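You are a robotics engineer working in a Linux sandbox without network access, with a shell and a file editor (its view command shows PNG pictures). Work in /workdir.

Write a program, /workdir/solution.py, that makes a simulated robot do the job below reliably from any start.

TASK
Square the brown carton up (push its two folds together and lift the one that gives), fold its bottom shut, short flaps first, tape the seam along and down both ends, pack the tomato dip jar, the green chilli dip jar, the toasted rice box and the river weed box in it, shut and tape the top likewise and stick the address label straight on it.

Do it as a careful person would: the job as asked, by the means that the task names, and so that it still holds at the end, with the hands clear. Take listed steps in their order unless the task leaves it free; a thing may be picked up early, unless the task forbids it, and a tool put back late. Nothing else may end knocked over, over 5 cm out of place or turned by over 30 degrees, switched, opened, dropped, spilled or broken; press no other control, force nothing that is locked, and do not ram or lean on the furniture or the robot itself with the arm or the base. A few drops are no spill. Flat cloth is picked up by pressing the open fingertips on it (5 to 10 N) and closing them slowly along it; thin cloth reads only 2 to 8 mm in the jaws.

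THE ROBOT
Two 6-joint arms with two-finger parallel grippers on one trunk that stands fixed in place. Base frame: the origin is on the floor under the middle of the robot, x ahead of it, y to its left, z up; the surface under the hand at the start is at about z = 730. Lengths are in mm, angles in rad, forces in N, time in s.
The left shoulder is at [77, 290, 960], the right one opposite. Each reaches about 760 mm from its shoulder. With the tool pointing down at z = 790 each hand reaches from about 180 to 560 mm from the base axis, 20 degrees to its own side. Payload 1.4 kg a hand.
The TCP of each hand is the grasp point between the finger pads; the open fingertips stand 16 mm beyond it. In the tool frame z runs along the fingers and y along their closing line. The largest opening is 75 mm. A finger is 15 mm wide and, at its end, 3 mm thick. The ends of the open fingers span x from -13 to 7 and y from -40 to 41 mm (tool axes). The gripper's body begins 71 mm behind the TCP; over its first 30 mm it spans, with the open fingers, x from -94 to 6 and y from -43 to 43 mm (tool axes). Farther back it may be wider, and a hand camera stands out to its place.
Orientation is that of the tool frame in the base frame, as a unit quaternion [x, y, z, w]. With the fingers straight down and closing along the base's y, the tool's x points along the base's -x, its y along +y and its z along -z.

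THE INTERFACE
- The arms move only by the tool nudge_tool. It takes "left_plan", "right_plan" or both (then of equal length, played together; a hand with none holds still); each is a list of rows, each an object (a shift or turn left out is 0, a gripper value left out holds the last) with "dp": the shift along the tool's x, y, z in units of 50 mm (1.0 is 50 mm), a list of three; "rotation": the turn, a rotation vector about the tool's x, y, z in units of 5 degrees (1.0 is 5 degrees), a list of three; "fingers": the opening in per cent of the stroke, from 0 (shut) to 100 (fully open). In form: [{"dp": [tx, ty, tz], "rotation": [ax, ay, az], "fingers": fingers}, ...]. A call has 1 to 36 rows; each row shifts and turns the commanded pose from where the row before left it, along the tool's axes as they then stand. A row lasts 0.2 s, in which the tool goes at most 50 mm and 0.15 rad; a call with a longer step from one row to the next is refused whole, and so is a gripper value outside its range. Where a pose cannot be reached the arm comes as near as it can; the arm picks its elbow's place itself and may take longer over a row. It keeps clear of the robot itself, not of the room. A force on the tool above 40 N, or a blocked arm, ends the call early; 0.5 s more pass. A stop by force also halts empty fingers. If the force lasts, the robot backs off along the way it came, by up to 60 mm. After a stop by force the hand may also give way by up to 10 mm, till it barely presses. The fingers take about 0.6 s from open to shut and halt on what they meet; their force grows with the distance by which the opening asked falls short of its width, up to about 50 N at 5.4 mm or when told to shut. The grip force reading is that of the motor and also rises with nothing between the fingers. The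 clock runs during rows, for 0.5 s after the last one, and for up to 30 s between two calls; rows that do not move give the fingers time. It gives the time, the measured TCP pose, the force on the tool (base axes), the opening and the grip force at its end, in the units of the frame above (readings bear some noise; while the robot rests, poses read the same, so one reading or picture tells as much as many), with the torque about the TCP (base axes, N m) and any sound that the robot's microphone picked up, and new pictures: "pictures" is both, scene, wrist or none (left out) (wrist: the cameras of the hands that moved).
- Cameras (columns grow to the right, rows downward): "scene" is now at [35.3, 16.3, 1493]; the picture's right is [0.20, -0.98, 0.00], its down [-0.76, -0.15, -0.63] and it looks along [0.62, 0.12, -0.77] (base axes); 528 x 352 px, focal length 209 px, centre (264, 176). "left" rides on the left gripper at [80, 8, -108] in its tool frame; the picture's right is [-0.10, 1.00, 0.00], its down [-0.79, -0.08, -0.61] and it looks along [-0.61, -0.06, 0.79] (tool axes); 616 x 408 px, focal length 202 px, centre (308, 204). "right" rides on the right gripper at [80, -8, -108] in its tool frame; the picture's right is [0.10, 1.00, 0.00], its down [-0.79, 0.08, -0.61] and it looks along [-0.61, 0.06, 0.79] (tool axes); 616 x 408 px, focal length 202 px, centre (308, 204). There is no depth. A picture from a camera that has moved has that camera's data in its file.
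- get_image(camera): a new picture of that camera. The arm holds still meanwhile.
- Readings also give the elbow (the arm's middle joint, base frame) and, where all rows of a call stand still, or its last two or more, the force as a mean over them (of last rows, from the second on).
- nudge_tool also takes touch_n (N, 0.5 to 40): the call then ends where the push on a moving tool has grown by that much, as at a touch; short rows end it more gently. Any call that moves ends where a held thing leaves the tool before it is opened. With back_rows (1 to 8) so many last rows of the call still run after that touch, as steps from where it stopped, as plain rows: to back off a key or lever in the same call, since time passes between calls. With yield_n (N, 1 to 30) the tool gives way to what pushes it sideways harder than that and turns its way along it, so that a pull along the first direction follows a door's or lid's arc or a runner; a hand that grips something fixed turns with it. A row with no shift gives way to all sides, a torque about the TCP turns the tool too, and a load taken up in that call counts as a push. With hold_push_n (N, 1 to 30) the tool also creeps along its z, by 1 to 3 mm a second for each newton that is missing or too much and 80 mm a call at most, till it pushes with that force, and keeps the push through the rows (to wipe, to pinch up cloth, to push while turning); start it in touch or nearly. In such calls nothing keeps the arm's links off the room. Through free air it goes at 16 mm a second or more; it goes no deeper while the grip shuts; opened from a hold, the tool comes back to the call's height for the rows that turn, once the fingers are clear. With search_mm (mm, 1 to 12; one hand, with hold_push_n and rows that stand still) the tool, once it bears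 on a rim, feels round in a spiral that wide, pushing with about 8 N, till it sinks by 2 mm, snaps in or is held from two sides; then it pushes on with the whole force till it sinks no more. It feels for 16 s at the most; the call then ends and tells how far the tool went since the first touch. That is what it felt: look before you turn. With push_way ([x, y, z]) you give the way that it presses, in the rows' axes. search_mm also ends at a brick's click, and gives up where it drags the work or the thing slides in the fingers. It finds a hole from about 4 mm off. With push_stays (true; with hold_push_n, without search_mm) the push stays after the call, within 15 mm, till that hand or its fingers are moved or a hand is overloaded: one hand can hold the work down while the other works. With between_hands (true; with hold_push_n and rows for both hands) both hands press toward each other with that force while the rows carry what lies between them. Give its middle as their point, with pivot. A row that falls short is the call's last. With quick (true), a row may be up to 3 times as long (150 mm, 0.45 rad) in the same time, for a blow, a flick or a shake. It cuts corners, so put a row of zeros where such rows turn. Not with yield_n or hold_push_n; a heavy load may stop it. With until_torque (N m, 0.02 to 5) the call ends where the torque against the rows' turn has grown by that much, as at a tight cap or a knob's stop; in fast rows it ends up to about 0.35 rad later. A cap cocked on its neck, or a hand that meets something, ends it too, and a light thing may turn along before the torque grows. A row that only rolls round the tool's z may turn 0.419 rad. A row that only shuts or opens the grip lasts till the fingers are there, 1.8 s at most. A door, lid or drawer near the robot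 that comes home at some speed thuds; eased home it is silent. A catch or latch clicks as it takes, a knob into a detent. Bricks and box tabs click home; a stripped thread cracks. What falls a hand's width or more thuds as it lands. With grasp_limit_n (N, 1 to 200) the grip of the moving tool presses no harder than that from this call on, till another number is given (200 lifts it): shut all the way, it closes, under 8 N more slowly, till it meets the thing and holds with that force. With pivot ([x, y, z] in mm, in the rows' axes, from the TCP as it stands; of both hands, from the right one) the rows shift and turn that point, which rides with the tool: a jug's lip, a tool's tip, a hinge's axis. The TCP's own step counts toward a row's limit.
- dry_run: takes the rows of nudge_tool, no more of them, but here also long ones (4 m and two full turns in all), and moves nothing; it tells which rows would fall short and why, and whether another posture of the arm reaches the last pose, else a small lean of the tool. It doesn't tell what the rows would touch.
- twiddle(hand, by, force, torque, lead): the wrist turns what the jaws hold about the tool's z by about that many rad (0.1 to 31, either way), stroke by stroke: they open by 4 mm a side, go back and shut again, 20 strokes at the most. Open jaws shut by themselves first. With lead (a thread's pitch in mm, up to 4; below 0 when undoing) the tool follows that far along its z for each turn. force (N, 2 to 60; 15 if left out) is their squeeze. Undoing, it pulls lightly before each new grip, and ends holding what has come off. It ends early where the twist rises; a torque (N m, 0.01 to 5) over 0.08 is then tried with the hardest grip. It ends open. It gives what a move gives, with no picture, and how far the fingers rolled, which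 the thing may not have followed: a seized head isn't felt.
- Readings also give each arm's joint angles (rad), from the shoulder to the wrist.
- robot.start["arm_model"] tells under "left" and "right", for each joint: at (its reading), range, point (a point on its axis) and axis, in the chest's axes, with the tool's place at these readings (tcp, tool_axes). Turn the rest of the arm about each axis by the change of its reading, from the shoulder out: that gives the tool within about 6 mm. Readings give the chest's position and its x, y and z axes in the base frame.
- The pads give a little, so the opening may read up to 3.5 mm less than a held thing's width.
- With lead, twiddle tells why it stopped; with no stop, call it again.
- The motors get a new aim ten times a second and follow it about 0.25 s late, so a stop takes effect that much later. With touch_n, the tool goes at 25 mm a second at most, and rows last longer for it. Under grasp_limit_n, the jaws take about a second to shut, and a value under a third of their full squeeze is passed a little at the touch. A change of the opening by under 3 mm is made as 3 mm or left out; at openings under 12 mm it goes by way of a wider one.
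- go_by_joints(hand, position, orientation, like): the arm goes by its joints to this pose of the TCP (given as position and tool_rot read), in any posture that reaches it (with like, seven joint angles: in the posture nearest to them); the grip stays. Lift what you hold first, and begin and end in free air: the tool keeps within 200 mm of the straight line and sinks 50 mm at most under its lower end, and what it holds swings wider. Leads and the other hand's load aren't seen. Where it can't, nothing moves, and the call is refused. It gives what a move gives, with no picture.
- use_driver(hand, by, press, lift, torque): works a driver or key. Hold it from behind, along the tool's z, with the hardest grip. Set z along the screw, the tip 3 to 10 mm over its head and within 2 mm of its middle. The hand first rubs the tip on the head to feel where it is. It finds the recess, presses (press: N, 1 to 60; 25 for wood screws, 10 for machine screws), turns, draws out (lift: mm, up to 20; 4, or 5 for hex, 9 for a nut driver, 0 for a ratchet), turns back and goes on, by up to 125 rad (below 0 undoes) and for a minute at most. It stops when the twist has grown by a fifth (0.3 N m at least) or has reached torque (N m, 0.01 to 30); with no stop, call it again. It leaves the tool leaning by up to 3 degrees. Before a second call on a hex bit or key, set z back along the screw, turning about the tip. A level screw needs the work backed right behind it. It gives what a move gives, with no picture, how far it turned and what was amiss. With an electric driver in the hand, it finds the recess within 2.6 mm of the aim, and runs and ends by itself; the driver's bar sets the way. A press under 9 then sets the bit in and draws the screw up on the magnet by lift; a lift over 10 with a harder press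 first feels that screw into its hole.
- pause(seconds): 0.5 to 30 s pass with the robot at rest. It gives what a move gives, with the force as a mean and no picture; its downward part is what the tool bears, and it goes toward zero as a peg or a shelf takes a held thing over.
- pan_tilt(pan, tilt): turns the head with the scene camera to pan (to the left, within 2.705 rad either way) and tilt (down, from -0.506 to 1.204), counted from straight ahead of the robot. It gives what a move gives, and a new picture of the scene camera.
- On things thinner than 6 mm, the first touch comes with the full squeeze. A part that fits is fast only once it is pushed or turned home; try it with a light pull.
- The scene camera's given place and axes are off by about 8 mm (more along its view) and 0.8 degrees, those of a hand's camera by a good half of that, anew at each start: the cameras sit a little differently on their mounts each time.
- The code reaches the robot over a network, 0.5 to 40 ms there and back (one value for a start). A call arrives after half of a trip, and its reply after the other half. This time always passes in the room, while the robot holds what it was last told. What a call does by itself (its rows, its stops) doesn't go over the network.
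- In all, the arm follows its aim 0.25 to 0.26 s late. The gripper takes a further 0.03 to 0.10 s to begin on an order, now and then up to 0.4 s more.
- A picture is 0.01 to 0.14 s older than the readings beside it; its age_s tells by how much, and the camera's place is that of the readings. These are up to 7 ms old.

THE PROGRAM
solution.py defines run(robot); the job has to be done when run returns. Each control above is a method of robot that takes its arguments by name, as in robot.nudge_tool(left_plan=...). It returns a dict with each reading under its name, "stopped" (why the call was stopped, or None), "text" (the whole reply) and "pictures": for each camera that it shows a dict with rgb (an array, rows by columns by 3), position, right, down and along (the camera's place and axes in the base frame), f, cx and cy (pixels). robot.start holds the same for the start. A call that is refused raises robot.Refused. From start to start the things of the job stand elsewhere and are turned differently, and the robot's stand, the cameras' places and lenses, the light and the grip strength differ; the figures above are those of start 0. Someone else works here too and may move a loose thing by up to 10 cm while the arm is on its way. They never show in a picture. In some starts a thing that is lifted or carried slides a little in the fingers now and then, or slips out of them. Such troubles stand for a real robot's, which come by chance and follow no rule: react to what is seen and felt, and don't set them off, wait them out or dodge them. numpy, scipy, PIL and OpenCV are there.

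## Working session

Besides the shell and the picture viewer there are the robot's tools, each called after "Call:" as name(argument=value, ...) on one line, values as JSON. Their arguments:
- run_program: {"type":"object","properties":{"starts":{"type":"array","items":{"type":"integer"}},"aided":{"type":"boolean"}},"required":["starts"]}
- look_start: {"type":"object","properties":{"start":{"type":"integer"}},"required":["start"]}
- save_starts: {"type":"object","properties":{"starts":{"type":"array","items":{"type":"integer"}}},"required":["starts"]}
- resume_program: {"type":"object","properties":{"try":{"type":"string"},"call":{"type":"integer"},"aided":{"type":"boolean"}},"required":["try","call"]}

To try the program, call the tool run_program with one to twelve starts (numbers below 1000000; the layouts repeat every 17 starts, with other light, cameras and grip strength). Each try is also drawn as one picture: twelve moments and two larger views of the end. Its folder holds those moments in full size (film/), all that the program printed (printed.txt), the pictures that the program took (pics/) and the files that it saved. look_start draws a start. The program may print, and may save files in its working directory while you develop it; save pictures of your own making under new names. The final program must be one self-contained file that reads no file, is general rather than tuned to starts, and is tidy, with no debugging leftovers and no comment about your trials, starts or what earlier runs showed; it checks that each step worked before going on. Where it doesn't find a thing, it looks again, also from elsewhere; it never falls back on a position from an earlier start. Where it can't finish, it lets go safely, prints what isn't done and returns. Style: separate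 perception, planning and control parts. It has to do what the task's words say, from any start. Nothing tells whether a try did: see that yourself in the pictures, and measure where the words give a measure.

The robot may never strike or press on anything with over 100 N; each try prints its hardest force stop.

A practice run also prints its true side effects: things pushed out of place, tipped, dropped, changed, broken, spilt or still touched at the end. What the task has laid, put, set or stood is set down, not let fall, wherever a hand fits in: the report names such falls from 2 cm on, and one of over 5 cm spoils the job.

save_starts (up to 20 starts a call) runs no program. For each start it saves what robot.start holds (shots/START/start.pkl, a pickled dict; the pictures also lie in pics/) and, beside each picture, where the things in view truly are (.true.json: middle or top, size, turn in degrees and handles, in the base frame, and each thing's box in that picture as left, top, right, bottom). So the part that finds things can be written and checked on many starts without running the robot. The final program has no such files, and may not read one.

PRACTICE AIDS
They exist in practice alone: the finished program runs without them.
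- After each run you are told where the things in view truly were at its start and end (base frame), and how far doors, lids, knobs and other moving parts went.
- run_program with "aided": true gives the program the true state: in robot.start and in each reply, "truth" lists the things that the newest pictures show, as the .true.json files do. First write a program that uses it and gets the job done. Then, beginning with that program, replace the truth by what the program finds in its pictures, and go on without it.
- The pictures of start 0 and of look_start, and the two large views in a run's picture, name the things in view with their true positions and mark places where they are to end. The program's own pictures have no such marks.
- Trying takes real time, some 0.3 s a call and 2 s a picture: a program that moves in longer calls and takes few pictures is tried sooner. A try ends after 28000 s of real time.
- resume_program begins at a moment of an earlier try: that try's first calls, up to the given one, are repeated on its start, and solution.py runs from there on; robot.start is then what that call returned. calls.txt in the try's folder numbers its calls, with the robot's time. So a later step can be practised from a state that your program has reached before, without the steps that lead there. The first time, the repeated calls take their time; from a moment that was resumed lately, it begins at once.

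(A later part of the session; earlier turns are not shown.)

```bash
cd /workdir && cat src/40_control.py
```

```text
# ======================================================================
# Control
# ======================================================================

class Arm:
    """One arm's state: what it was told, and where it truly is."""

    def __init__(self, name, start):
        self.name = name
        chain = Chain(name, start["arm_model"][name])
        reading = self.reading(start)
        self.model = ArmModel(chain, reading.inverse() * View(name, start["pictures"][name]).given)
        self.read(start)
        self.fingers = 100 * min(1, self.width / 75)
        self.load, self.held, self.holds = (0.0, np.zeros(3)), None, None
        self.forget_command()

    def reading(self, reply):
        rotation = Rotation.from_quat(reply[self.name + "_tool_rot"]).as_matrix()
        return Pose(reply[self.name + "_position"], rotation)

    def read(self, reply):
        chain = self.model.chain
        q = np.array(reply[self.name + "_joint angles"])[chain.JOINTS]
        self.read_pose = self.reading(reply)
        self.q_read = q + np.clip(chain.inverse(self.read_pose)[0] - q, -0.001, 0.001)
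        self.force = np.array(reply[self.name + "_ft_force"], float)
        self.width = reply[self.name + "_grip_width"]

    def forget_command(self):
        """Take the arm's present place for its command."""
        self.command, self.q_command = self.read_pose, self.q_read
        self.q_goal = self.model.true_joints(self.q_read)
        self.lead, self.push = np.zeros(6), np.zeros(3)
        self.trim, self.adrift, self.told_fingers = np.zeros(6), True, None

    def take(self, thing, hold):
        """Note that the hand holds a thing, both being where they are now."""
        hold.pose = thing.pose.inverse() * self.pose
        self.holds, self.held = (thing, hold), thing.balls(self.pose)
        self.load = (thing.WEIGHT, hold.pose.local(thing.BALANCE))

    def carrying(self, q):
        """How far the joints must lead to bear what the hand holds."""
        weight, at = self.load
        return self.model.torques(q, weight * Z, at) * self.model.GIVE if weight else 0

    @property
    def q_flexed(self):
        """The read joints, with the links' flex under the present load."""
        model = self.model
        load = (self.q_command - self.q_read) * model.STIFFNESS
        load -= np.clip(load, -0.04 * model.STIFFNESS ** 0.6, 0.04 * model.STIFFNESS ** 0.6)
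        return self.q_read + model.sag(self.q_read) - load * model.FLEX

    @property
    def q(self):
        return self.q_flexed + self.model.calibration[:6]

    @property
    def pose(self):
        return self.model.forward(self.q)

    @property
    def goal(self):
        return self.model.forward(self.q_goal)

    @property
    def busy(self):
        return self.holds is not None or bool(self.push.any())

    @property
    def opening(self):
        """The opening that the fingers have, or will have."""
        return max(self.width, 0.75 * self.fingers)

    def balls(self, poses=None, opening=None):
        """The balls that fill the arm at its goal, or at each of some poses."""
        q = self.q_goal if poses is None else self.model.inverse(Pose.stack(poses))[0]
        return body_balls(self.model, q, self.opening if opening is None else opening, self.held)

    def error(self, at=FINGERTIP):
        """The force that would bring a point of the tool to its goal."""
        return self.model.stiffness(self.q, at) @ (self.goal(at) - self.pose(at))

    def lead_of(self, push, at):
        """How far the command must lead the tool to exert a force."""
        return norm(np.linalg.solve(self.model.stiffness(self.q, at), push))

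    @property
    def lag(self):
        """From where the tool is to where it should be."""
        return self.goal.p - self.pose.p


class Go:
    """A waypoint: a pose or joint angles, the opening in mm, and a force to exert."""

    def __init__(self, to=None, opening=None, push=None, at=FINGERTIP):
        self.to, self.opening, self.push, self.at = to, opening, push, at


class Rig:
    """Moves the arms in true coordinates and takes calibrated pictures."""

    def __init__(self, robot):
        self.robot = robot
        self.left, self.right = Arm("left", robot.start), Arm("right", robot.start)
        self.arms = {"left": self.left, "right": self.right}
        self.calibration = Calibration({name: arm.model for name, arm in self.arms.items()})
        self.balances = {name: View(name, picture).balance() for name, picture in robot.start["pictures"].items()}
        self.heard = ""

    def call(self, control, **arguments):
        try:
            reply = getattr(self.robot, control)(**arguments)
        except self.robot.Refused as refusal:
            raise Trouble(f"the robot refused a call: {refusal}") from None
        if "left_position" in reply:
            for arm in self.arms.values():
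                arm.read(reply)
        self.heard += "".join(line for line in reply["text"].splitlines() if line.startswith("heard"))
        return reply

    def look(self, camera):
        view = View(camera, self.call("get_image", camera=camera)["pictures"][camera])
        if camera in self.arms:
            view.q, view.opening = self.arms[camera].q_flexed, self.arms[camera].width
        view.pose = self.calibration.camera(view)
        view.cast, view.table_level = self.balances[camera]
        view.blockers = np.vstack([np.column_stack(body_balls(arm.model, arm.q, arm.width, arm.held))
                                   for arm in self.arms.values()])
        return view

    def move(self, left=None, right=None, speed=150, spin=0.6, rest=0, **options):
        """Lead one or both arms through waypoints together."""
        ways = {arm: way if isinstance(way, list) else [way]
                for arm, way in ((self.left, left), (self.right, right)) if way is not None}
        steps = {arm: [(arm.q_goal, arm.lead, arm.fingers)] for arm in ways}
        for i in range(max(map(len, ways.values()))):
            legs = {arm: way[i] if i < len(way) else Go() for arm, way in ways.items()}
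            legs = {arm: leg if isinstance(leg, Go) else Go(leg) for arm, leg in legs.items()}
            count = max(self.rows_needed(arm, steps[arm][-1], leg, speed / 5, spin / 5)
                        for arm, leg in legs.items())
            for arm, leg in legs.items():
                steps[arm] += self.interpolate(arm, steps[arm][-1], leg, count)
                arm.push = arm.push if leg.push is None else leg.push
        steps = {arm: rows[1:] + rows[-1:] * rest for arm, rows in steps.items()}
        for first in range(0, len(next(iter(steps.values()))), 36):
            self.play({arm: rows[first:first + 36] for arm, rows in steps.items()}, options)

    @staticmethod
    def lead_for(arm, q, leg, lead):
        if leg.push is None:
            return lead
        return arm.model.torques(q, leg.push, leg.at) * arm.model.GIVE

    @staticmethod
    def joints_along(arm, q, leg, parts):
        if leg.to is None:
            return np.tile(q, (len(parts), 1))
        if isinstance(leg.to, np.ndarray):
            return q + (leg.to - q) * parts[:, None]
        joints, margin = arm.model.inverse(arm.model.forward(q).towards(leg.to, parts))
        if margin[parts > 0].min() < -0.08:
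            raise Trouble(f"the {arm.name} hand cannot reach a place")
        return joints

    def rows_needed(self, arm, before, leg, shift, angle):
        q, lead, _ = before
        parts = np.linspace(0, 1, 9)
        joints = self.joints_along(arm, q, leg, parts)
        joints = joints + lead + (self.lead_for(arm, joints, leg, lead) - lead) * parts[:, None]
        poses = arm.model.forward(joints)
        length, turned = 8 * np.max(poses[:-1].gap(poses[1:]), 1)
        swing = 8 * np.abs(np.diff(joints, axis=0)).max()
        return max(1, int(np.ceil(max(length / shift, turned / angle, swing / 0.25) - 1e-6)))

    def interpolate(self, arm, before, leg, count):
        q, lead, fingers = before
        if leg.opening is not None:
            fingers = float(np.clip(leg.opening / 0.75, 0, 100))
        parts = np.arange(1, count + 1) / count
        joints = self.joints_along(arm, q, leg, parts)
        leads = lead + (self.lead_for(arm, joints, leg, lead) - lead) * parts[:, None]
        return [(q, lead, fingers) for q, lead in zip(joints, leads)]

    def play(self, steps, options):
        plans, ends = {}, {}
        for arm, rows in steps.items():
            plan, command, fingers, chain = [], arm.command, arm.told_fingers, arm.model.chain
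            for q, lead, opening in rows:
                q_command = np.clip(arm.model.read_joints(q) + lead + arm.carrying(q) + arm.trim,
                                    chain.low + 0.003, chain.high - 0.003)
                pose = chain.forward(q_command)
                length, angle = command.gap(pose)
                pose = command.towards(pose, min(1, 49 / (length + 1e-6), 0.148 / (angle + 1e-6)))
                step = command.inverse() * pose
                plan.append({"dp": (step.p / 50).tolist(),
                             "rotation": (np.degrees(log_rot(step.R)) / 5).tolist()})
                if opening != fingers:
                    plan[-1]["fingers"] = fingers = opening
                command = pose
            plans[arm.name + "_plan"], ends[arm] = plan, (command, q_command, *rows[-1])
        reply = self.call("nudge_tool", **plans, **options)
        stopped = reply["stopped"] or ("out of reach" if "out of reach" in reply["text"] else None)
        for arm, end in ends.items():
            arm.command, arm.q_command, arm.q_goal, arm.lead, arm.fingers = end
            arm.told_fingers = arm.fingers
            if stopped:
                arm.forget_command()
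        if stopped:
            raise Trouble(f"a move ended early: {stopped}")

    def anchor(self, arm):
        """In free air, give the command as an absolute pose: stops and limits make it drift."""
        arm.trim, arm.adrift = np.zeros(6), False
        arm.q_command = arm.model.read_joints(arm.q_goal) + arm.carrying(arm.q_goal)
        arm.command = arm.model.chain.forward(arm.q_command)
        self.call("go_by_joints", hand=arm.name, position=arm.command.p.tolist(),
                  orientation=Rotation.from_matrix(arm.command.R).as_quat().tolist(),
                  like=np.insert(arm.q_command, 2, 0).tolist())

    def settle(self, *arms, within=1.0, tries=3):
        """In free air, make up for friction and load till the tools are at their goals."""
        for _ in range(tries):
            late = [arm for arm in arms if np.linalg.norm(arm.lag) > within]
            if not late:
                return
            for arm in late:
                arm.trim = np.clip(arm.trim + 0.9 * (arm.q_goal - arm.q), -0.2, 0.2)
            self.move(**{arm.name: Go() for arm in late})

    def bear(self, speed=120, **legs):
        """Move tools that rest on something and change their forces, in steps that the robot allows."""
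        arms = {self.arms[name]: leg for name, leg in legs.items()}
        before = {arm: (arm.goal, arm.push) for arm in arms}
        steps = max(arm.lead_of(leg.push - arm.push, leg.at) / (26 if arm.lead_of(leg.push, leg.at) < 70 else 13)
                    for arm, leg in arms.items())
        for part in np.linspace(0, 1, 2 + int(steps))[1:]:
            self.move(speed=speed, **{arm.name: Go(arms[arm].to and pose.towards(arms[arm].to, part), arms[arm].opening,
                                                   push + (arms[arm].push - push) * part, arms[arm].at)
                                      for arm, (pose, push) in before.items()})

    def grip(self, arm, opening, **options):
        self.move(**{arm.name: Go(opening=opening)}, rest=1, **options)
```

```bash
cd /workdir && cat src/50_hands.py src/60_job.py
```

```text
class Hands:
    """The moves that all steps are made of."""

    def __init__(self, rig):
        self.rig, self.left, self.right = rig, rig.left, rig.right
        self.world = World()
        self.eyes, self.plan = Eyes(rig, self.world), PackingPlanner(self.world, rig.left, rig.right)

    def move(self, arm, way, **options):
        self.rig.move(**{arm.name: way}, **options)

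    def move_all(self, ways, **options):
        self.rig.move(**{arm.name: way for arm, way in ways.items()}, **options)

    def bear(self, legs, **options):
        self.rig.bear(**{arm.name: leg for arm, leg in legs.items()}, **options)

    def go(self, arm, to, opening=None, **room):
        """Take a hand through free air to a pose or a posture."""
        q = to if isinstance(to, np.ndarray) else arm.model.inverse(to)[0]
        widest = arm.opening if opening is None else max(opening, arm.opening)
        if np.abs(q - arm.q_goal).max() < 0.01 and opening is None:
            return
        space = self.plan.space(arm, widest, **room)
        if arm.held is None:
            space.held = np.vstack([hand_balls(part * widest)[:FINGER_BALLS] for part in (0, 0.5)])
        way = space.route(arm.q_goal, q)
        self.move(arm, [Go(posture, opening) for posture in way], speed=230, spin=0.7)
        if arm.adrift or np.abs(arm.q_goal - arm.q + arm.trim).max() > 0.02 or arm.trim.any():
            self.rig.anchor(arm)

    def park(self, *arms):
        for arm in arms:
            self.go(arm, Planner.PARKS[arm.name])

    def locate(self, thing, *arms, **options):
        """A thing as it is now. If it is not seen, the hands make way and then look for it themselves."""
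        seen = self.eyes.find(thing, *arms, **options)
        idle = [arm for arm in (self.right, self.left) if not arm.busy]
        if not seen and idle:
            self.park(*idle)
            seen = self.eyes.find(thing, **options)
        for arm in idle * (not seen):
            for q in self.plan.lookouts(arm, thing.pose.p, 2, (220, 380), 30):
                self.go(arm, q)
                seen = seen or self.eyes.find(thing, arm, **options)
            self.park(arm)
            if seen:
                break
        if not seen:
            raise Trouble(f"the {thing.name} was not found")
        return seen

    def approach(self, name, plan, **options):
        """Bring hands to their places before a thing, anew if it is then seen elsewhere.

        The plan takes the thing and gives what was chosen, and a function that gives for
        the thing a waypoint for each hand. Returns the thing and what was chosen."""
        for _ in range(4):
            thing = self.world[name]
            chosen, hover = plan(thing)
            legs = hover(thing)
            self.park(*[arm for arm in (self.left, self.right) if arm not in legs and not arm.busy])
            for arm, leg in legs.items():
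                self.go(arm, leg.to, leg.opening)
            goals = [arm.q_goal for arm in legs]
            seen = self.locate(thing, *legs, **options)
            length, angle = thing.pose.gap(seen.pose)
            if length < 14 and angle < 0.14 and all(arm.q_goal is q for arm, q in zip(legs, goals)):
                self.move_all(hover(seen), speed=80)
                self.rig.settle(*legs)
                return seen, chosen
        raise Trouble(f"the {name} does not stay in its place")

    def drag(self, start, goal, touches, force):
        """Press fingertips on a thing that they hover over, and lead its frame from a start to a goal."""
        def legs(frame, height, pushes):
            return {arm.name: Go(touch.pose(frame, height * Z), push=pushes[arm], at=touch.tip) for arm, touch in touches.items()}
        weight = {arm: -force * Z for arm in touches}
        self.rig.move(**legs(start, 0, {arm: 0 * Z for arm in touches}), speed=50)
        self.rig.bear(**legs(start, 0, weight))
        count = 1 + int(max(norm(goal(touch.point) - start(touch.point)) for touch in touches.values()) / 30)
        frames = [slide(start, goal, part) for part in np.linspace(0, 1, count + 1)]
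        friction = dict.fromkeys(touches, 0.4 * force)
        for before, after in zip(frames, frames[1:]):
            ways = {arm: unit(after(touch.point) - before(touch.point) + 1e-6 * X) for arm, touch in touches.items()}
            self.rig.move(**legs(after, 0, {arm: weight[arm] + friction[arm] * ways[arm] for arm in touches}), speed=80)
            for arm, touch in touches.items():
                friction[arm] = np.clip(friction[arm] + 0.7 * arm.error(touch.tip) @ ways[arm], 0, force)
        self.rig.bear(**{arm.name: Go(arm.pose, push=0 * Z, at=touch.tip) for arm, touch in touches.items()})
        self.move_all({arm: arm.goal.moved(30 * Z) for arm in touches})

    def grasp(self, thing, hold):
        """Close in on a thing that the hand hovers before, and grip it."""
        arm, pose = hold.arm, thing.pose * hold.pose
        self.move(arm, pose.backed(20), speed=110)
        self.rig.settle(arm, within=1.5, tries=1)
        self.move(arm, pose, speed=60)
        self.rig.grip(arm, 0, grasp_limit_n=thing.SQUEEZE)

    def pick(self, thing, hold):
        arm = hold.arm
        self.grasp(thing, hold)
        if abs(arm.width - thing.GIRTH) > 8:
            self.release(hold)
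            raise Trouble(f"the grip missed the {thing.name}")
        arm.take(thing, Hold(arm, hold.pose, min(hold.opening, 64), hold.way_in))
        del self.world.things[thing.name]
        self.move(arm, arm.pose.moved(30 * Z), speed=80)

    def set_down(self, arm, goal, height=30):
        """Carry what a hand holds to a pose and let it go there."""
        thing, hold = arm.holds
        pose = goal * hold.settled(0.5)
        self.go(arm, pose.moved(height * Z))
        self.rig.settle(arm, within=1.5)
        self.move(arm, pose.moved(-3 * Z), speed=50)
        arm.load, arm.trim = (0.0, np.zeros(3)), np.zeros(6)
        self.move(arm, pose)
        self.release(hold)
        return self.world.put(thing.at(goal))

    def lift_off(self, arm, touch):
        """Ease a pressing fingertip and raise it."""
        self.bear({arm: Go(arm.pose, push=0 * Z, at=touch.tip)})
        self.move(arm, arm.goal.moved(30 * Z))

    def release(self, hold):
        arm = hold.arm
        self.rig.grip(arm, hold.opening)
        arm.holds, arm.held, arm.trim = None, None, np.zeros(6)
        self.move(arm, arm.goal.backed(hold.way_in), speed=110)

    def grip_card(self, hold):
        self.rig.grip(hold.arm, 0, grasp_limit_n=Carton.SQUEEZE)
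        if not 1.0 < hold.arm.width < 6:
            self.release(hold)
            raise Trouble("the grip missed the flap")
        hold.arm.holds = (self.world["carton"], hold)


# ======================================================================
# The job
# ======================================================================

class Job(Hands):
    """The steps of the job. Each can be begun anew after trouble."""

    def __init__(self, rig):
        super().__init__(rig)
        self.place = self.gun_home = None

    @property
    def carton(self):
        return self.world["carton"]

    def survey(self):
        """Find everything, and calibrate the arms and the cameras on it."""
        self.world.put(Thing("surroundings", [block((100, 900), (-900, 900), (0, 90)),
                                              block((690, 900), (-900, 900), (0, 400))]))
        self.park(self.left, self.right)
        first, views = self.eyes.find_table(), []
        if "carton" not in self.world.things:
            self.seek(Carton())
        for arm in (self.right, self.left):
            postures = self.plan.lookouts(arm, Planner.flat_frame(self.carton.pose).p, 11, (250, 400), 50)
            while postures:
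                q = postures.pop(int(np.argmin([np.abs(q - arm.q_goal).max() for q in postures])))
                try:
                    self.go(arm, q, 0)
                except Trouble:
                    continue
                views.append(self.rig.look(arm.name))
            self.park(arm)
        if not self.eyes.calibrate(first, views):
            raise Trouble("the cameras could not be calibrated")
        view = self.rig.look("scene")
        for kind in (Gun(), Label(), *GOODS):
            if kind.name not in self.world.things:
                self.seek(kind)
            elif not self.eyes.fit([view], self.world[kind.name], leeway(2, 2), 8):
                self.locate(self.world[kind.name])
        self.place = self.plan.work_place()

    def seek(self, kind):
        """Look all over the table, with both hands' cameras, for a thing that has not been seen yet."""
        for arm, side in ((self.left, 1), (self.right, -1)):
            for q in self.plan.lookouts(arm, self.world.table.pose((-100, 200 * side, 0)), 3, (280, 420), 50):
                self.go(arm, q)
                if self.eyes.discover(self.rig.look(arm.name), kind):
                    return self.park(arm)
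            self.park(arm)
        raise Trouble(f"the {kind.name} was not found")

    # ---------------------------------------------------------------- making room

    def clear(self, rooms, better_not=()):
        """Take the goods out of some rooms, if possible to places that are outside further ones too."""
        def away(good):
            return self.plan.move_away(good, rooms, better_not)

        for _ in range(10):
            inside = [good for good in self.world.goods() if good.gap(rooms) < 0]
            if not inside:
                return
            movable = next((good for good in inside if away(good)), None)
            if movable:
                self.carry(movable.name, away)
            else:
                self.get_at(inside[0], rooms)
        raise Trouble("the table could not be cleared")

    def get_at(self, good, rooms):
        """Make it easier to take a good: take away a neighbour that is in the way, or pull it nearer."""
        around = [*rooms, Solid(good.pose, (190, 190, 400), True)]
        for other in sorted(self.world.goods(), key=lambda other: norm(other.pose.p - good.pose.p))[1:]:
            if other.gap(around[-1:]) < 0 and self.plan.move_away(other, around):
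                return self.carry(other.name, lambda other: self.plan.move_away(other, around))
        if isinstance(good, Jar):
            raise Trouble(f"no way was found to move the {good.name}")

        def plan(packet):
            arm, touch, _ = chosen = self.plan.pull(packet)
            return chosen, lambda packet: {arm: Go(touch.pose(packet.pose, 30 * Z), 0)}
        packet, (arm, touch, goal) = self.approach(good.name, plan)
        self.drag(packet.pose, goal, {arm: touch}, 3.5)
        self.locate(packet.at(goal), arm)

    def carry(self, name, choice):
        """Put a good elsewhere on the table. The choice takes the good, and gives a hold and a goal."""
        def plan(good):
            chosen = choice(good)
            if not chosen:
                raise Trouble(f"no way was found to move the {name}")
            hold = chosen[0]
            return chosen, lambda good: {hold.arm: Go(hold.hover(good.pose), hold.opening)}
        good, (hold, goal) = self.approach(name, plan)
        self.pick(good, hold)
        self.locate(self.set_down(hold.arm, goal), hold.arm)

    def make_room(self):
        """Drag the flat carton to where both hands can square it, with the goods out of their way."""
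        def here():
            return Planner.flat_frame(self.carton.pose)

        def squaring_room(frame):
            return [solid.placed(frame) for solid in self.plan.squaring_room()]

        work_room = [*self.plan.work_room(self.place), Planner.FAR_ROOM]
        self.locate(self.carton)
        for _ in range(3):
            if self.plan.fold_pitches(here()):
                far = any(good.gap([Planner.FAR_ROOM]) < 0 for good in self.world.goods())
                return far and self.clear([Planner.FAR_ROOM, *squaring_room(here())], work_room)
            goal, haste = self.plan.squaring_place()
            self.clear(Planner.swept_room(here(), goal, haste) + squaring_room(goal), work_room)
            for _ in range(6):
                if self.plan.fold_pitches(here()) or np.all(np.less(here().gap(goal), (4, 0.03))):
                    break
                self.drag_carton(goal, haste)
        raise Trouble("the flat carton could not be brought to a place where it can be squared")

    def drag_carton(self, goal, haste):
        def plan(carton):
            start = Planner.flat_frame(carton.pose)
            length, angle = start.gap(goal)
            end = slide(start, goal, np.minimum(1, min(0.65 / (angle + 1e-3), 1 / haste if length > 40 else 1)), haste)
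            touches = self.plan.carton_drag(start, end)
            return (touches, end), lambda carton: {
                arm: Go(touch.pose(Planner.flat_frame(carton.pose), 30 * Z), 0) for arm, touch in touches.items()}
        carton, (touches, end) = self.approach("carton", plan)
        self.drag(Planner.flat_frame(carton.pose), end, touches, 4.0)
        self.locate(carton.at(end * Planner.flat_frame(carton.pose).inverse() * carton.pose), self.left, self.right)

    # ---------------------------------------------------------------- squaring and standing

    def square(self, attempt=0):
        """Push the folds together, lift the right one, and overbend the walls so that they rest square."""
        arms, heights = (self.left, self.right), (None, (9.0, 7.0, 11.0)[attempt % 3])

        def legs(frame, pitches, places, pushes=(None, None)):
            ways = {}
            for arm, side, pitch, place, height, push in zip(arms, (-1, 1), pitches, places, heights, pushes):
                ways[arm] = Planner.fold_tool(frame, side, pitch, *place, height)
                ways[arm].push = None if push is None else frame.R @ push
            return ways

        def plan(carton):
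            pitches = self.plan.fold_pitches(Planner.flat_frame(carton.pose))
            if not pitches:
                raise Trouble("the carton lies where it cannot be squared")
            return pitches, lambda carton: legs(Planner.flat_frame(carton.pose), pitches, ((-192, 18), (192, 24)))

        def tips():
            return np.array([frame.local(arm.pose(leg.at))[::2] for arm, leg in legs(frame, pitches, ((0, 0), (0, 0))).items()])

        def push(rise, force):
            """Have the right fold where it is when its wall has risen by that angle."""
            place = fold + 150 * vec(cos(rise) - 1, sin(rise) - sin(Carton.FLAT))
            way = unit(vec(foot[0] - place[0], 0, (foot[1] - place[1]) * np.interp(rise, (50, 80), (1, 0))))
            self.bear(legs(frame, pitches, (foot, place), (-force * way[0] * X - Z, force * way)), speed=80)

        carton, pitches = self.approach("carton", plan)
        frame = Planner.flat_frame(carton.pose)
        self.move_all(legs(frame, pitches, ((-192, -1), (192, 5)), (-1.5 * Z, -1.5 * Z)), speed=30)
        self.move_all(legs(frame, pitches, zip((-179, 179), tips()[:, 1]), (1.5 * (X - Z), -1.5 * (X + Z))), speed=30)
        foot, fold = tips()
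        for rise, force in ((2.1, 3.5), (8, 10), (9, 18 + 3 * min(attempt, 2)), (14, 13), (22, 9), (30, 7), (40, 6)):
            push(rise, force)
        if fold[0] - foot[0] - norm(np.subtract(*tips())) < 8:
            for rise, force in ((30, 4), (15, 3), (3, 1)):
                push(rise, force)
            raise Trouble("the fold did not give")
        for rise, force in ((55, 5), (70, 4), (85, 3), (100, 2.5)):
            push(rise, force)
        for height in (135, 115):
            self.move_all(legs(frame, pitches, (foot, (fold[0] - 165, height)), (-0.5 * Z, -3 * Z)), speed=40)
        self.move(self.left, [legs(frame, pitches, [place], [0 * Z])[self.left] for place in Planner.FOLD_WAYS[-1][-2:]])
        for height in (80, 55, 40):
            self.move(self.right, Planner.fold_tool(frame, 1, pitches[1], fold[0] - 165, height).to, speed=60)
        self.world.put(carton.folded(shear=135))
        self.park(self.left)
        self.move(self.right, Go(Planner.fold_tool(frame, 1, pitches[1], fold[0] - 150, 195).to, push=0 * Z), speed=45)
        self.world.put(carton.folded(shear=87))
        self.park(self.right)
        if abs(self.locate(self.carton, self.left, spread=Carton.LOOSE).shear - 88) > 12:
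            raise Trouble("the carton did not stay square")

    def upend(self, end):
        """Take the lying carton by its upper long flap and stand it with that end up."""
        def entry(carton, wall, hold, bend):
            return Pose((carton.flap(wall, end) * hold.pose).p, (carton.flap(wall, end, bend) * hold.pose).R)

        def plan(carton):
            wall, hold, bend, _ = chosen = self.plan.upend(end, self.place)
            return chosen, lambda carton: {hold.arm: Go(entry(carton, wall, hold, bend).backed(hold.way_in), hold.opening)}

        carton, (wall, hold, bend, goal) = self.approach("carton", plan, spread=Carton.LOOSE)
        arm = hold.arm
        self.move(arm, entry(carton, wall, hold, bend), speed=80)
        self.move(arm, Go((carton.flap(wall, end, bend) * hold.pose).moved(8 * Z), 30), speed=60)
        self.grip_card(hold)
        self.move(arm, [carton.at(Planner.upending(carton, goal, part)).flap(wall, end, bend * max(0, 1 - 3 * part))
                        * hold.pose for part in np.linspace(0, 1, 7)[1:]])
        self.stand(carton.at(goal).folded({(wall, end): 0}), wall, end, hold)

    def tip_over(self):
        """Lay the upturned carton on its far wall, between a fingertip of each hand."""
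        def legs(frame, gap=0, force=0, lift=0):
            ways = {arm: -np.sign(touch.point[0]) * frame.R[:, 0] for arm, touch in touches.items()}
            return {arm: Go(touch.pose(frame, -gap * ways[arm]), 0, force * ways[arm] + lift * Z, touch.tip)
                    for arm, touch in touches.items()}

        def plan(carton):
            touches.update(self.plan.pinch())
            return None, lambda carton: legs(carton.pose, 30)

        touches, force = {}, Planner.PINCH
        carton, _ = self.approach("carton", plan, spread=Carton.LOOSE)
        frames = self.plan.tipping(carton)
        self.move_all(legs(carton.pose), speed=50)
        self.bear(legs(carton.pose, 0, force))
        for i in range(1, len(frames.p)):
            self.move_all(legs(frames[i], 0, force, Carton.WEIGHT / 2 * (1 < i < 5)), speed=40, rest=4 * (i == 3))
        self.bear(legs(frames[-1]))
        self.move_all(legs(frames[-1], 35), speed=80)
        self.locate(self.world.put(carton.at(frames[-1].moved(3 * Z))), spread=Carton.LOOSE)

    def stand(self, carton, wall, end, hold):
        """Lower the carton, held by a flap, to where it is to stand, and let it go."""
        self.world.put(carton)
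        self.move(hold.arm, carton.flap(wall, end) * hold.pose, speed=50)
        self.rig.settle(hold.arm, within=2.5, tries=2)
        self.release(Hold(hold.arm, hold.pose, 30, 60))
        self.locate(carton, hold.arm, spread=Carton.LOOSE)

    def bring_to_place(self, end):
        """Carry the standing carton by a flap to the work place, unless it is there."""
        goal = self.carton.standing(self.place, end)

        def plan(carton):
            wall, hold = chosen = self.plan.shift(end, goal)
            return chosen, lambda carton: {hold.arm: Go(hold.hover(carton.flap(wall, end)), hold.opening)}

        self.clear([*self.plan.work_room(self.place), Planner.FAR_ROOM])
        for _ in range(3):
            length, angle = self.carton.pose.gap(goal)
            if length < 14 and angle < 0.1:
                return
            carton, (wall, hold) = self.approach("carton", plan, spread=Carton.LOOSE)
            self.move(hold.arm, carton.flap(wall, end) * hold.pose, speed=80)
            self.grip_card(hold)
            self.move(hold.arm, [(carton.at(carton.pose.towards(goal, part)).flap(wall, end) * hold.pose).moved(22 * Z)
                                 for part in np.linspace(0, 1, 4)], speed=100)
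            self.stand(carton.at(goal), wall, end, hold)
        raise Trouble("the carton could not be brought to the work place")
```

```bash
cd /workdir && cat src/63_taping.py src/64_packing.py src/37_taping.py src/38_packing.py src/45_eyes.py
```

```text
    # ---------------------------------------------------------------- taping

    def take_gun(self, plan):
        """Pick the gun up. The plan gives a hold and anything else, and that is returned."""
        def approach(gun):
            hold, _ = chosen = plan()
            return chosen, lambda gun: {hold.arm: Go(hold.hover(gun.pose), hold.opening)}

        gun, (hold, rest) = self.approach("tape gun", approach)
        self.gun_home = self.gun_home or gun.pose
        self.pick(gun, hold)
        return rest

    def lay_gun(self, goal):
        self.locate(self.set_down(self.right, goal), self.right)

    def tape(self, end):
        """Shut the long flaps and tape them: up the right wall, along the seam and down the left wall."""
        plan, right = self.plan, self.right
        stroke = plan.stroke(end)
        if not plan.takes_gun(stroke.hold):
            self.lay_gun(self.take_gun(lambda: plan.gun_turn_for(stroke.hold)))
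        rest = self.take_gun(lambda: (stroke.hold, self.world["tape gun"].pose))
        stroke.hold = right.holds[1]
        self.go(right, stroke.poses(self.carton, [(-190, 0, -8)])[0])
        touch = self.shut_flaps(end)
        self.go(right, stroke.poses(self.carton, stroke.first)[0])
        self.rig.settle(right)
        self.eyes.check_grip(right)
        self.lead_gun(stroke, touch)
        self.world.put(self.carton.sealed(end))
        self.lay_gun(rest)

    def lead_gun(self, stroke, shutting):
        """The left hand holds the flaps shut till the tape does, and then the carton while its left wall is taped."""
        plan, left = self.plan, self.left
        steadying, seam = plan.steadying(stroke), self.carton.seam(stroke.end)
        self.roll(stroke, stroke.first, shutting, plan.HOLDING)
        self.lift_off(left, shutting)
        self.park(left)
        self.roll(stroke, stroke.middle)
        self.go(left, steadying.pose(seam, 25 * Z), 0)
        self.rig.settle(left, within=2)
        self.move(left, [steadying.pose(seam), Go(push=-plan.LIGHT * Z, at=steadying.tip)], speed=50)
        self.roll(stroke, stroke.last, steadying, plan.LIGHT)
        self.lift_off(left, steadying)
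        self.park(left)
        self.roll(stroke, stroke.cut)

    def roll(self, stroke, steps, touch=None, least=0):
        """Lead the gun's roller through some steps. The left hand, if it has a touch on the carton, bears the roller's push."""
        arm, seam, drag = self.right, self.carton.seam(stroke.end), 0.3
        roller = stroke.hold.pose.local(Gun.ROLLER)
        for pose, (*_, angle, force) in zip(stroke.poses(self.carton, steps), steps):
            inward, ahead = vec((cos(angle), 0, -sin(angle)), (sin(angle), 0, cos(angle))) @ seam.R.T
            legs = {arm: Go(pose, push=force * inward + drag * (force > 0) * ahead, at=roller)}
            if touch:
                legs[self.left] = Go(push=self.plan.holding(force * inward, least), at=touch.tip)
            self.bear(legs, speed=45)
            lag = arm.goal(roller) - arm.pose(roller)
            drag = np.clip(drag + 0.6 * (lag @ ahead) / arm.lead_of(ahead, roller), 0, 2)
            if norm(lag) > 28:
                raise Trouble("the roller left its way")

    # ---------------------------------------------------------------- packing

    def pack(self, name):
        """Put a good into the carton, by way of a place nearer to the right hand if it cannot take it where it is."""
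        def plan(good):
            chosen = self.plan.packing(good)
            if not chosen:
                raise Trouble(f"no way was found to take the {name}")
            return chosen, lambda good: {arm: Go(chosen[0].hover(good.pose), chosen[0].opening)}

        arm = self.right
        self.bring_near(name)
        good, (hold, goal) = self.approach(name, plan)
        self.pick(good, hold)
        self.go(arm, self.plan.way_in(good, goal)[0] * arm.holds[1].pose)
        self.rig.settle(arm)
        self.eyes.check_grip(arm)
        self.locate(self.carton, arm, spread=Carton.LOOSE)
        way = [pose * arm.holds[1].pose for pose in self.plan.way_in(good, goal)]
        self.move(arm, way[0])
        for pose in way[1:-1]:
            self.rig.settle(arm, within=1.5, tries=2)
            self.move(arm, pose, speed=70)
        self.move(arm, way[-1].moved(4 * Z), speed=30)
        arm.load, arm.trim = (0.0, np.zeros(3)), np.zeros(6)
        self.move(arm, Go())
        self.rig.grip(arm, good.GIRTH + 10)
        arm.holds = arm.held = None
        self.move(arm, [way[-1].moved(30 * Z), *way[2::-1]], speed=110)
        self.world.packed.append(good.at(Pose(goal.p * (1, 1, 0), rz(heading(goal.R[:, 0])))))

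    def bring_near(self, name):
        for _ in range(5):
            good = self.locate(self.world[name])
            if self.plan.packing(good):
                return
            if self.plan.staging(good):
                self.carry(name, self.plan.staging)
            else:
                self.get_at(good, self.plan.work_room(self.place))
        raise Trouble(f"the {name} could not be brought near")


class Stroke:
    """The way of the gun's roller over a shut end: up the right wall, along the seam and down the left wall.

    A step is: along the seam, height over it, the gun's tilt, the way of pressing (90 is down), and the force.
    The roller goes round the corners unloaded, since the soft arm would let it snap over them."""
    FORCE = 5.5

    def __init__(self, end, hold, tilt):
        self.end, self.hold, force = end, hold, self.FORCE
        self.first = ((-145, -60, -8, 0, 0), (-120.5, -60, -8, 0, 0), (-120.5, -60, -8, 0, force), (-120.5, -36, -8, 0, force),
                      (-120.5, -13, -8, 0, force), (-120.5, -13, -8, 0, 0), (-123, 24, -8, 0, 0), (-97, 24, -8, 90, 0),
                      (-97, 12, -8, 90, 0), (-97, 12, -8, 90, force), (-60, 12, -4, 90, force), (-20, 12, 0, 90, force))
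        self.middle = ((20, 12, 18, 90, force), (58, 12, 37, 90, force), (95, 12, 56, 90, force), (95, 13, 57, 90, 0),
                       (124, 15, (57 + tilt) / 2, 90, 0), (124, -14, tilt, 180, 0))
        low = np.maximum(tilt - 8, 57)
        self.last = ((120.5, -14, tilt, 180, 0), (120.5, -14, tilt, 180, force), (120.5, -38, (tilt + low) / 2, 180, force),
                     (120.5, -62, low, 180, force), (121, -62, low, 180, 0))
        self.cut = ((122, -62, 47, 180, 0), (123, -62, 36, 180, 0), (125, -62, 26, 180, 0), (160, -50, 35, 180, 0))

    def poses(self, carton, steps):
        """The tool's poses at some steps."""
        seam, turns = carton.seam(self.end), [ry(step[2]) @ axes(Y, -Z) for step in steps]
        return [seam * Pose(vec(step[0], 0, step[1]) - R @ Gun.ROLLER, R) * self.hold.pose for step, R in zip(steps, turns)]


class TapingPlanner(ClosingPlanner):
    """Plans the work with the tape gun, which the right hand holds from behind."""
    HOLDING, LIGHT = 9.5, 2.0

    @staticmethod
    def gun_grips(along, yaw, pitch):
        return Pose(np.stack(np.broadcast_arrays(along, -16.0, 27.0), -1), down(yaw, pitch))

    def gun_demand(self, poses):
        """The right hand takes up or lays down the gun."""
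        space = self.space(self.right, 55, touch=[World.TOP], skip=["tape gun"], other=None)
        space.held = None
        return Demand(space, [poses.backed(70), poses, poses.moved(30 * Z)], 10, 0.15)

    def stroke(self, end):
        """The stroke that is within reach with a hold near the gun's weight, and its handle low under the left arm."""
        along, pitch, tilt = grid((-62, -76, -90), range(-8, -33, -6), (58, 66, 74, 82))
        strokes = Stroke(end, Hold(self.right, self.gun_grips(along, 180, pitch), 55, 70), tilt)
        poses = strokes.poses(self.world["carton"], strokes.first[::6] + strokes.middle[::2] + strokes.last[::3] + strokes.cut[::2])
        demand = Demand(self.space(self.right, 22, skip=["tape gun"], other=None), poses, 20, 0.25)
        row = choose("lead the tape gun", [demand], -along / 200 - pitch / 400 - tilt / 100)
        return Stroke(end, Hold(self.right, strokes.hold.pose[row], 55, 70), tilt[row])

    def takes_gun(self, hold):
        return bool(ranked([self.gun_demand(Pose.stack([self.world["tape gun"].pose * hold.pose]))], 0))

    def gun_turn(self, goals, costs=0, demands=()):
        """A hold from ahead on the gun, and the one of some poses to which it is carried."""
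        gun, options = self.world["tape gun"], []
        along, pitch = grid((-48, -60), (0, 15, 30, 45))
        grips, cost = self.gun_grips(along, 0, pitch), np.abs(pitch - 25) / 200 - along / 200
        for row, merit in ranked([self.gun_demand(gun.pose * grips)], cost, len(cost)):
            options += [(score + merit, Hold(self.right, grips[row], 55, 70), goals[i])
                        for i, score in ranked([self.gun_demand(goals * grips[row]), *demands], costs)]
        return best_of(options, "turn the tape gun")

    def gun_turn_for(self, hold):
        """How to turn the gun so that it can be taken with a hold from behind."""
        gun = self.world["tape gun"]
        dx, dy, yaw = grid(range(-90, 241, 30), range(-120, 91, 30), range(20, 91, 10))
        goals = Pose(gun.pose(Gun.BALANCE) + np.column_stack([dx, dy, 0 * dx]), rz(yaw)) * Pose(-Gun.BALANCE)
        gap = gun.gap([*self.world.solids("table", gun.name), self.work_room(self.place_of(self.world["carton"]))[0]], goals)
        inset = self.world.table.inset(goals[:, None](vec(Gun.ROLL, Gun.ROLLER, (-30, -3, 0)))).min(1)
        cost = np.hypot(dx, dy) / 600 + yaw / 400 + np.maximum(0, 40 - gap) / 100 + np.maximum(0, 50 - inset) / 100
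        return self.gun_turn(goals, np.where((gap > 8) & (inset > 15), cost, np.inf), [self.gun_demand(goals * hold.pose)])

    def steadying(self, stroke):
        """A left fingertip on the shut end, which holds the carton against the roller on its left wall.

        The robot keeps its arms apart by their commands, which lead the pressing hands by far."""
        carton, left, right = self.world["carton"], self.left, self.right
        seam, poses = carton.seam(stroke.end), stroke.poses(carton, stroke.last[::3])
        turns = aims(left, seam.p, range(20, 71, 10), range(-60, 61, 15))
        along, aside, row = grid((0, 25, 50), (-10, -30, -50), range(len(turns)))
        R = turns[row.astype(int)]
        touch = Touch(np.column_stack([along, aside, 0 * along]), R, foremost(R, -Z))
        demands = [Demand(self.space(left, 0, touch=[carton], other=joined(right.balls(poses, 22))),
                          [touch.pose(seam, 25 * Z), touch.pose(seam)], 15, 0.2)]
        for press in (0 * X, -Stroke.FORCE * seam.R[:, 0]):
            other = body_balls(right.model, right.model.inverse(right.model.leading(
                Pose.stack(poses), press, stroke.hold.pose.local(Gun.ROLLER)))[0], 22)
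            leading = left.model.leading(touch.pose(seam), self.holding(press, self.LIGHT), touch.tip)
            demands.append(Demand(Space(left.model, 0, [], other=joined(other)), [leading], 55, 0.05))
        lead = leading.gap(touch.pose(seam))[0]
        row = choose("steady the carton", demands,
                     -aside / 200 + lead / 400 + np.maximum(0, lead - 105) / 40 + slipperiness(R, -Z))
        return Touch(touch.point[row], R[row], touch.tip[row])

    def holding(self, press, least=HOLDING):
        """The left hand's force on the carton while the roller presses on it. The table bears the rest."""
        sideways = press * (1, 1, 0)
        return -np.interp(norm(sideways), (0, Stroke.FORCE), (least, self.HOLDING)) * Z - 0.72 * sideways


class PackingPlanner(TapingPlanner):
    """Plans how the right hand puts the goods into the carton. They keep to the left, out of the right flap's sweep.

    A slot is a place on the carton's floor, and the place over which the good is lowered."""
    SLOTS = {"tomato dip jar": ((-77, 46), (-67, 40)), "green chilli dip jar": ((-77, -28), (-67, -24)),
             "toasted rice box": ((-4, 43), (1, 38)), "river weed box": ((-7, -14), (1, -14))}
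    DESCENT = ((195, 20), (140, 12), (95, 4), (50, 0), (8, 0))

    def way_in(self, good, goal):
        """A good's poses from over the carton down to its goal, which is in the frame of the carton's floor.

        High up, the hand cannot point straight down, so the good leans toward the robot at first."""
        floor, aside = self.world["carton"].floor(), np.diff(self.SLOTS[good.name], axis=0)[0]
        return [floor * Pose(goal.p + (*aside, height), rx(lean) @ goal.R) for height, lean in self.DESCENT] + [floor * goal]

    def packing_grips(self, good):
        """The grip that fits best into the carton, in each of a good's like turns, and the good's goal with each.

        The hand tilts to lift its camera over the left flap, and leans away from the long wall. The flaps give a little."""
        carton, (x, y), (half_width, _, half_height) = self.world["carton"], self.SLOTS[good.name][0], good.shape[0].half
        jar = isinstance(good, Jar)
        tilt, along, lean, yaw = grid((3, 6, 9, 12, 15), (0,) if jar else range(-16, 5, 4), range(-8, 13, 4),
                                      range(-30, 31, 10) if jar else (0,))
        grips = Pose(np.column_stack([0 * along, along, 0 * along + 2 * half_height - 1]), down(90, -tilt))
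        goals = Pose(np.column_stack([0 * lean + x, 0 * lean + y, half_width * np.abs(sin(lean))]), rx(np.sign(y) * lean) @ rz(yaw - 90))
        giving = carton.folded({(wall, "top"): -9 for wall in Carton.HINGE})
        space = self.space(self.right, 45, skip=[carton.name, good.name], other=None)
        space.solids += [panel.placed(carton.pose) for (_, end), panel in giving.panels().items() if end != "bottom"]
        space.solids += [solid.placed(carton.floor()) for packed in self.world.packed for solid in packed.solids()]
        way = [pose * grips for pose in self.way_in(good, goals)]
        wrist = Space(self.right.model, 45, [], carton.solids(), free_balls=len(hand_balls(0)))
        demands = [Demand(space, way[:-1], 16, 0.15), Demand(space, way[-1:], 3, 0.15), Demand(wrist, way[-1:], 28, 0.15)]
        row = choose(f"pack the {good.name}", demands, np.abs(lean) / 100 - along / 300 + tilt / 200)
        turns = Pose(R=rz(np.arange(0, 360, 20 if jar else 180)))
        return turns * grips[row], goals[row] * turns.inverse()

    def packing(self, good):
        """The hold and the goal for a good, or None if it cannot be taken in that way where it is."""
        grips, goals = self.packing_grips(good)
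        options = [(score, Hold(self.right, grips[row], opening, 70), goals[row]) for opening, penalty in self.openings(good)
                   for row, score in ranked([self.pick_demand(good, self.right, good.pose * grips, opening)], penalty)
                   if score > 0.15]
        return best_of(options, "take a good") if options else None

    def staging(self, good):
        """A hold on a good, and a pose on the table from which the right hand can pack it. None if there is none."""
        grips, _ = self.packing_grips(good)
        spots, costs = self.free_spots(good, (), ())
        near = norm((spots.p - self.right.model.chain.base)[:, :2]) < 510
        poses = spots[near][:, None] * grips
        demand = self.pick_demand(good, self.right, Pose(poses.p.reshape(-1, 3), poses.R.reshape(-1, 3, 3)), self.openings(good)[1][0])
        merit = demand.merits().reshape(-1, len(grips.p)).max(1)
        return self.carry(good, spots[near], np.where(merit > 0.5, costs[near] - 1.5 * merit, np.inf))


class Eyes:
    """Takes pictures and keeps the world up to date with them."""
    HEAD = ((-0.25, 0.95), (0.3, 0.85), (-0.8, 1.0))

    def __init__(self, rig, world):
        self.rig, self.world = rig, world

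    def screened(self, views, name):
        for view in views:
            view.screens = self.world.solids("table", "surroundings", "label feeder", name)
        return views

    def allowed(self, name):
        """A test for places at which a thing of that name may be."""
        others = self.world.solids("table", "surroundings", "carton", name)
        return lambda point: self.world.table.in_use(point) and (
            name == "address label" or distance(others, vec(*point[:2], TABLE + 20)) > 0)

    def search(self, view, thing):
        fit = search(self.screened([view], thing.name)[0], thing, self.allowed(thing.name))
        return fit and fit.thing

    def fit(self, views, thing, spread=leeway(10, 6), reach=20):
        """The thing near where it is thought to be, or None."""
        fit = Fit(self.screened(views, thing.name), thing, spread, reach)
        return fit if fit.quality > 0.6 and fit.count > 10 else None

    def find(self, thing, *arms, spread=leeway(10, 6)):
        """A thing as some hands' cameras and the scene camera show it now, or None."""
        views = [self.rig.look(arm.name) for arm in arms]
        fit = self.fit(views, thing, spread) if views and not isinstance(thing, Carton) else None
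        if fit is None or fit.count < 25:
            views.append(self.rig.look("scene"))
            fit = self.fit(views, thing, spread)
        for view in views[::-1] * (fit is None):
            guess = self.search(view, thing)
            fit = guess and self.fit(views, guess, spread)
            if fit:
                break
        return fit and self.world.put(fit.thing)

    def check_grip(self, arm):
        """See how a thing has slid in the fingers."""
        thing, hold = arm.holds
        if abs(arm.width - thing.GIRTH) > 10:
            raise Trouble(f"the {thing.name} slipped out of the fingers")
        arm.held = None
        views = [self.rig.look(arm.name), self.rig.look("scene")]
        expected = Gripped(thing, hold.pose, arm.pose)
        fit = self.fit(views, expected, vec(6, 0.5, 6, *np.radians([0.5, 5, 0.5])), 14)
        arm.take(thing.at((fit.thing if fit else expected).pose), hold)

    def find_table(self):
        """Find the table and what can be seen on it. Returns the picture."""
        for pan, tilt in self.HEAD:
            self.rig.call("pan_tilt", pan=pan, tilt=tilt)
            view = self.rig.look("scene")
            try:
                self.world.set_table(Table(view))
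            except Trouble:
                continue
            for kind in (Carton(), Gun(), Label(), *GOODS):
                self.discover(view, kind)
            return view
        raise Trouble("the table was not found")

    def discover(self, view, kind):
        thing = self.search(view, kind)
        if isinstance(thing, Carton):
            thing = right_way_round(view, thing)
        if isinstance(thing, Label):
            thing = thing.at(thing.pose * Pose(R=rz(180 * (thing.pose.R[:, 1] @ self.world.table.pose.R[:, 0] < 0))))
            self.world.put(thing.feeder())
        return thing and self.world.put(thing)

    def calibrate(self, first, views):
        """Calibrate with the things that stayed put from a first scene picture to now. False if the carton did not."""
        last, things = self.rig.look("scene"), []
        for name in ("carton", "tape gun", "address label", *[good.name for good in GOODS]):
            fits = [name in self.world.things and self.fit([view], self.world[name]) for view in (first, last)]
            if all(fits) and np.all(np.less(fits[0].thing.pose.gap(fits[1].thing.pose), (4, 0.1))):
                things.append(self.world[name])
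            elif name == "carton":
                return False
        views, before = [first, *views], first.pose
        first.screens = []
        if len(self.rig.calibration.fit(views, things[:1], 18)) < 0.6 * len(views):
            return False
        for thing in things[1:]:
            thing.pose = Pose(first.at_height(first.project(thing.pose.p, before)[0], thing.pose.p[2]), thing.pose.R)
        for doubt in (5, 2):
            self.rig.calibration.fit(views, things, doubt)
        if "address label" in self.world.things:
            self.world.put(self.world["address label"].feeder())
        for arm in self.rig.arms.values():
            arm.q_goal = arm.model.true_joints(arm.q_command)
        return True
```

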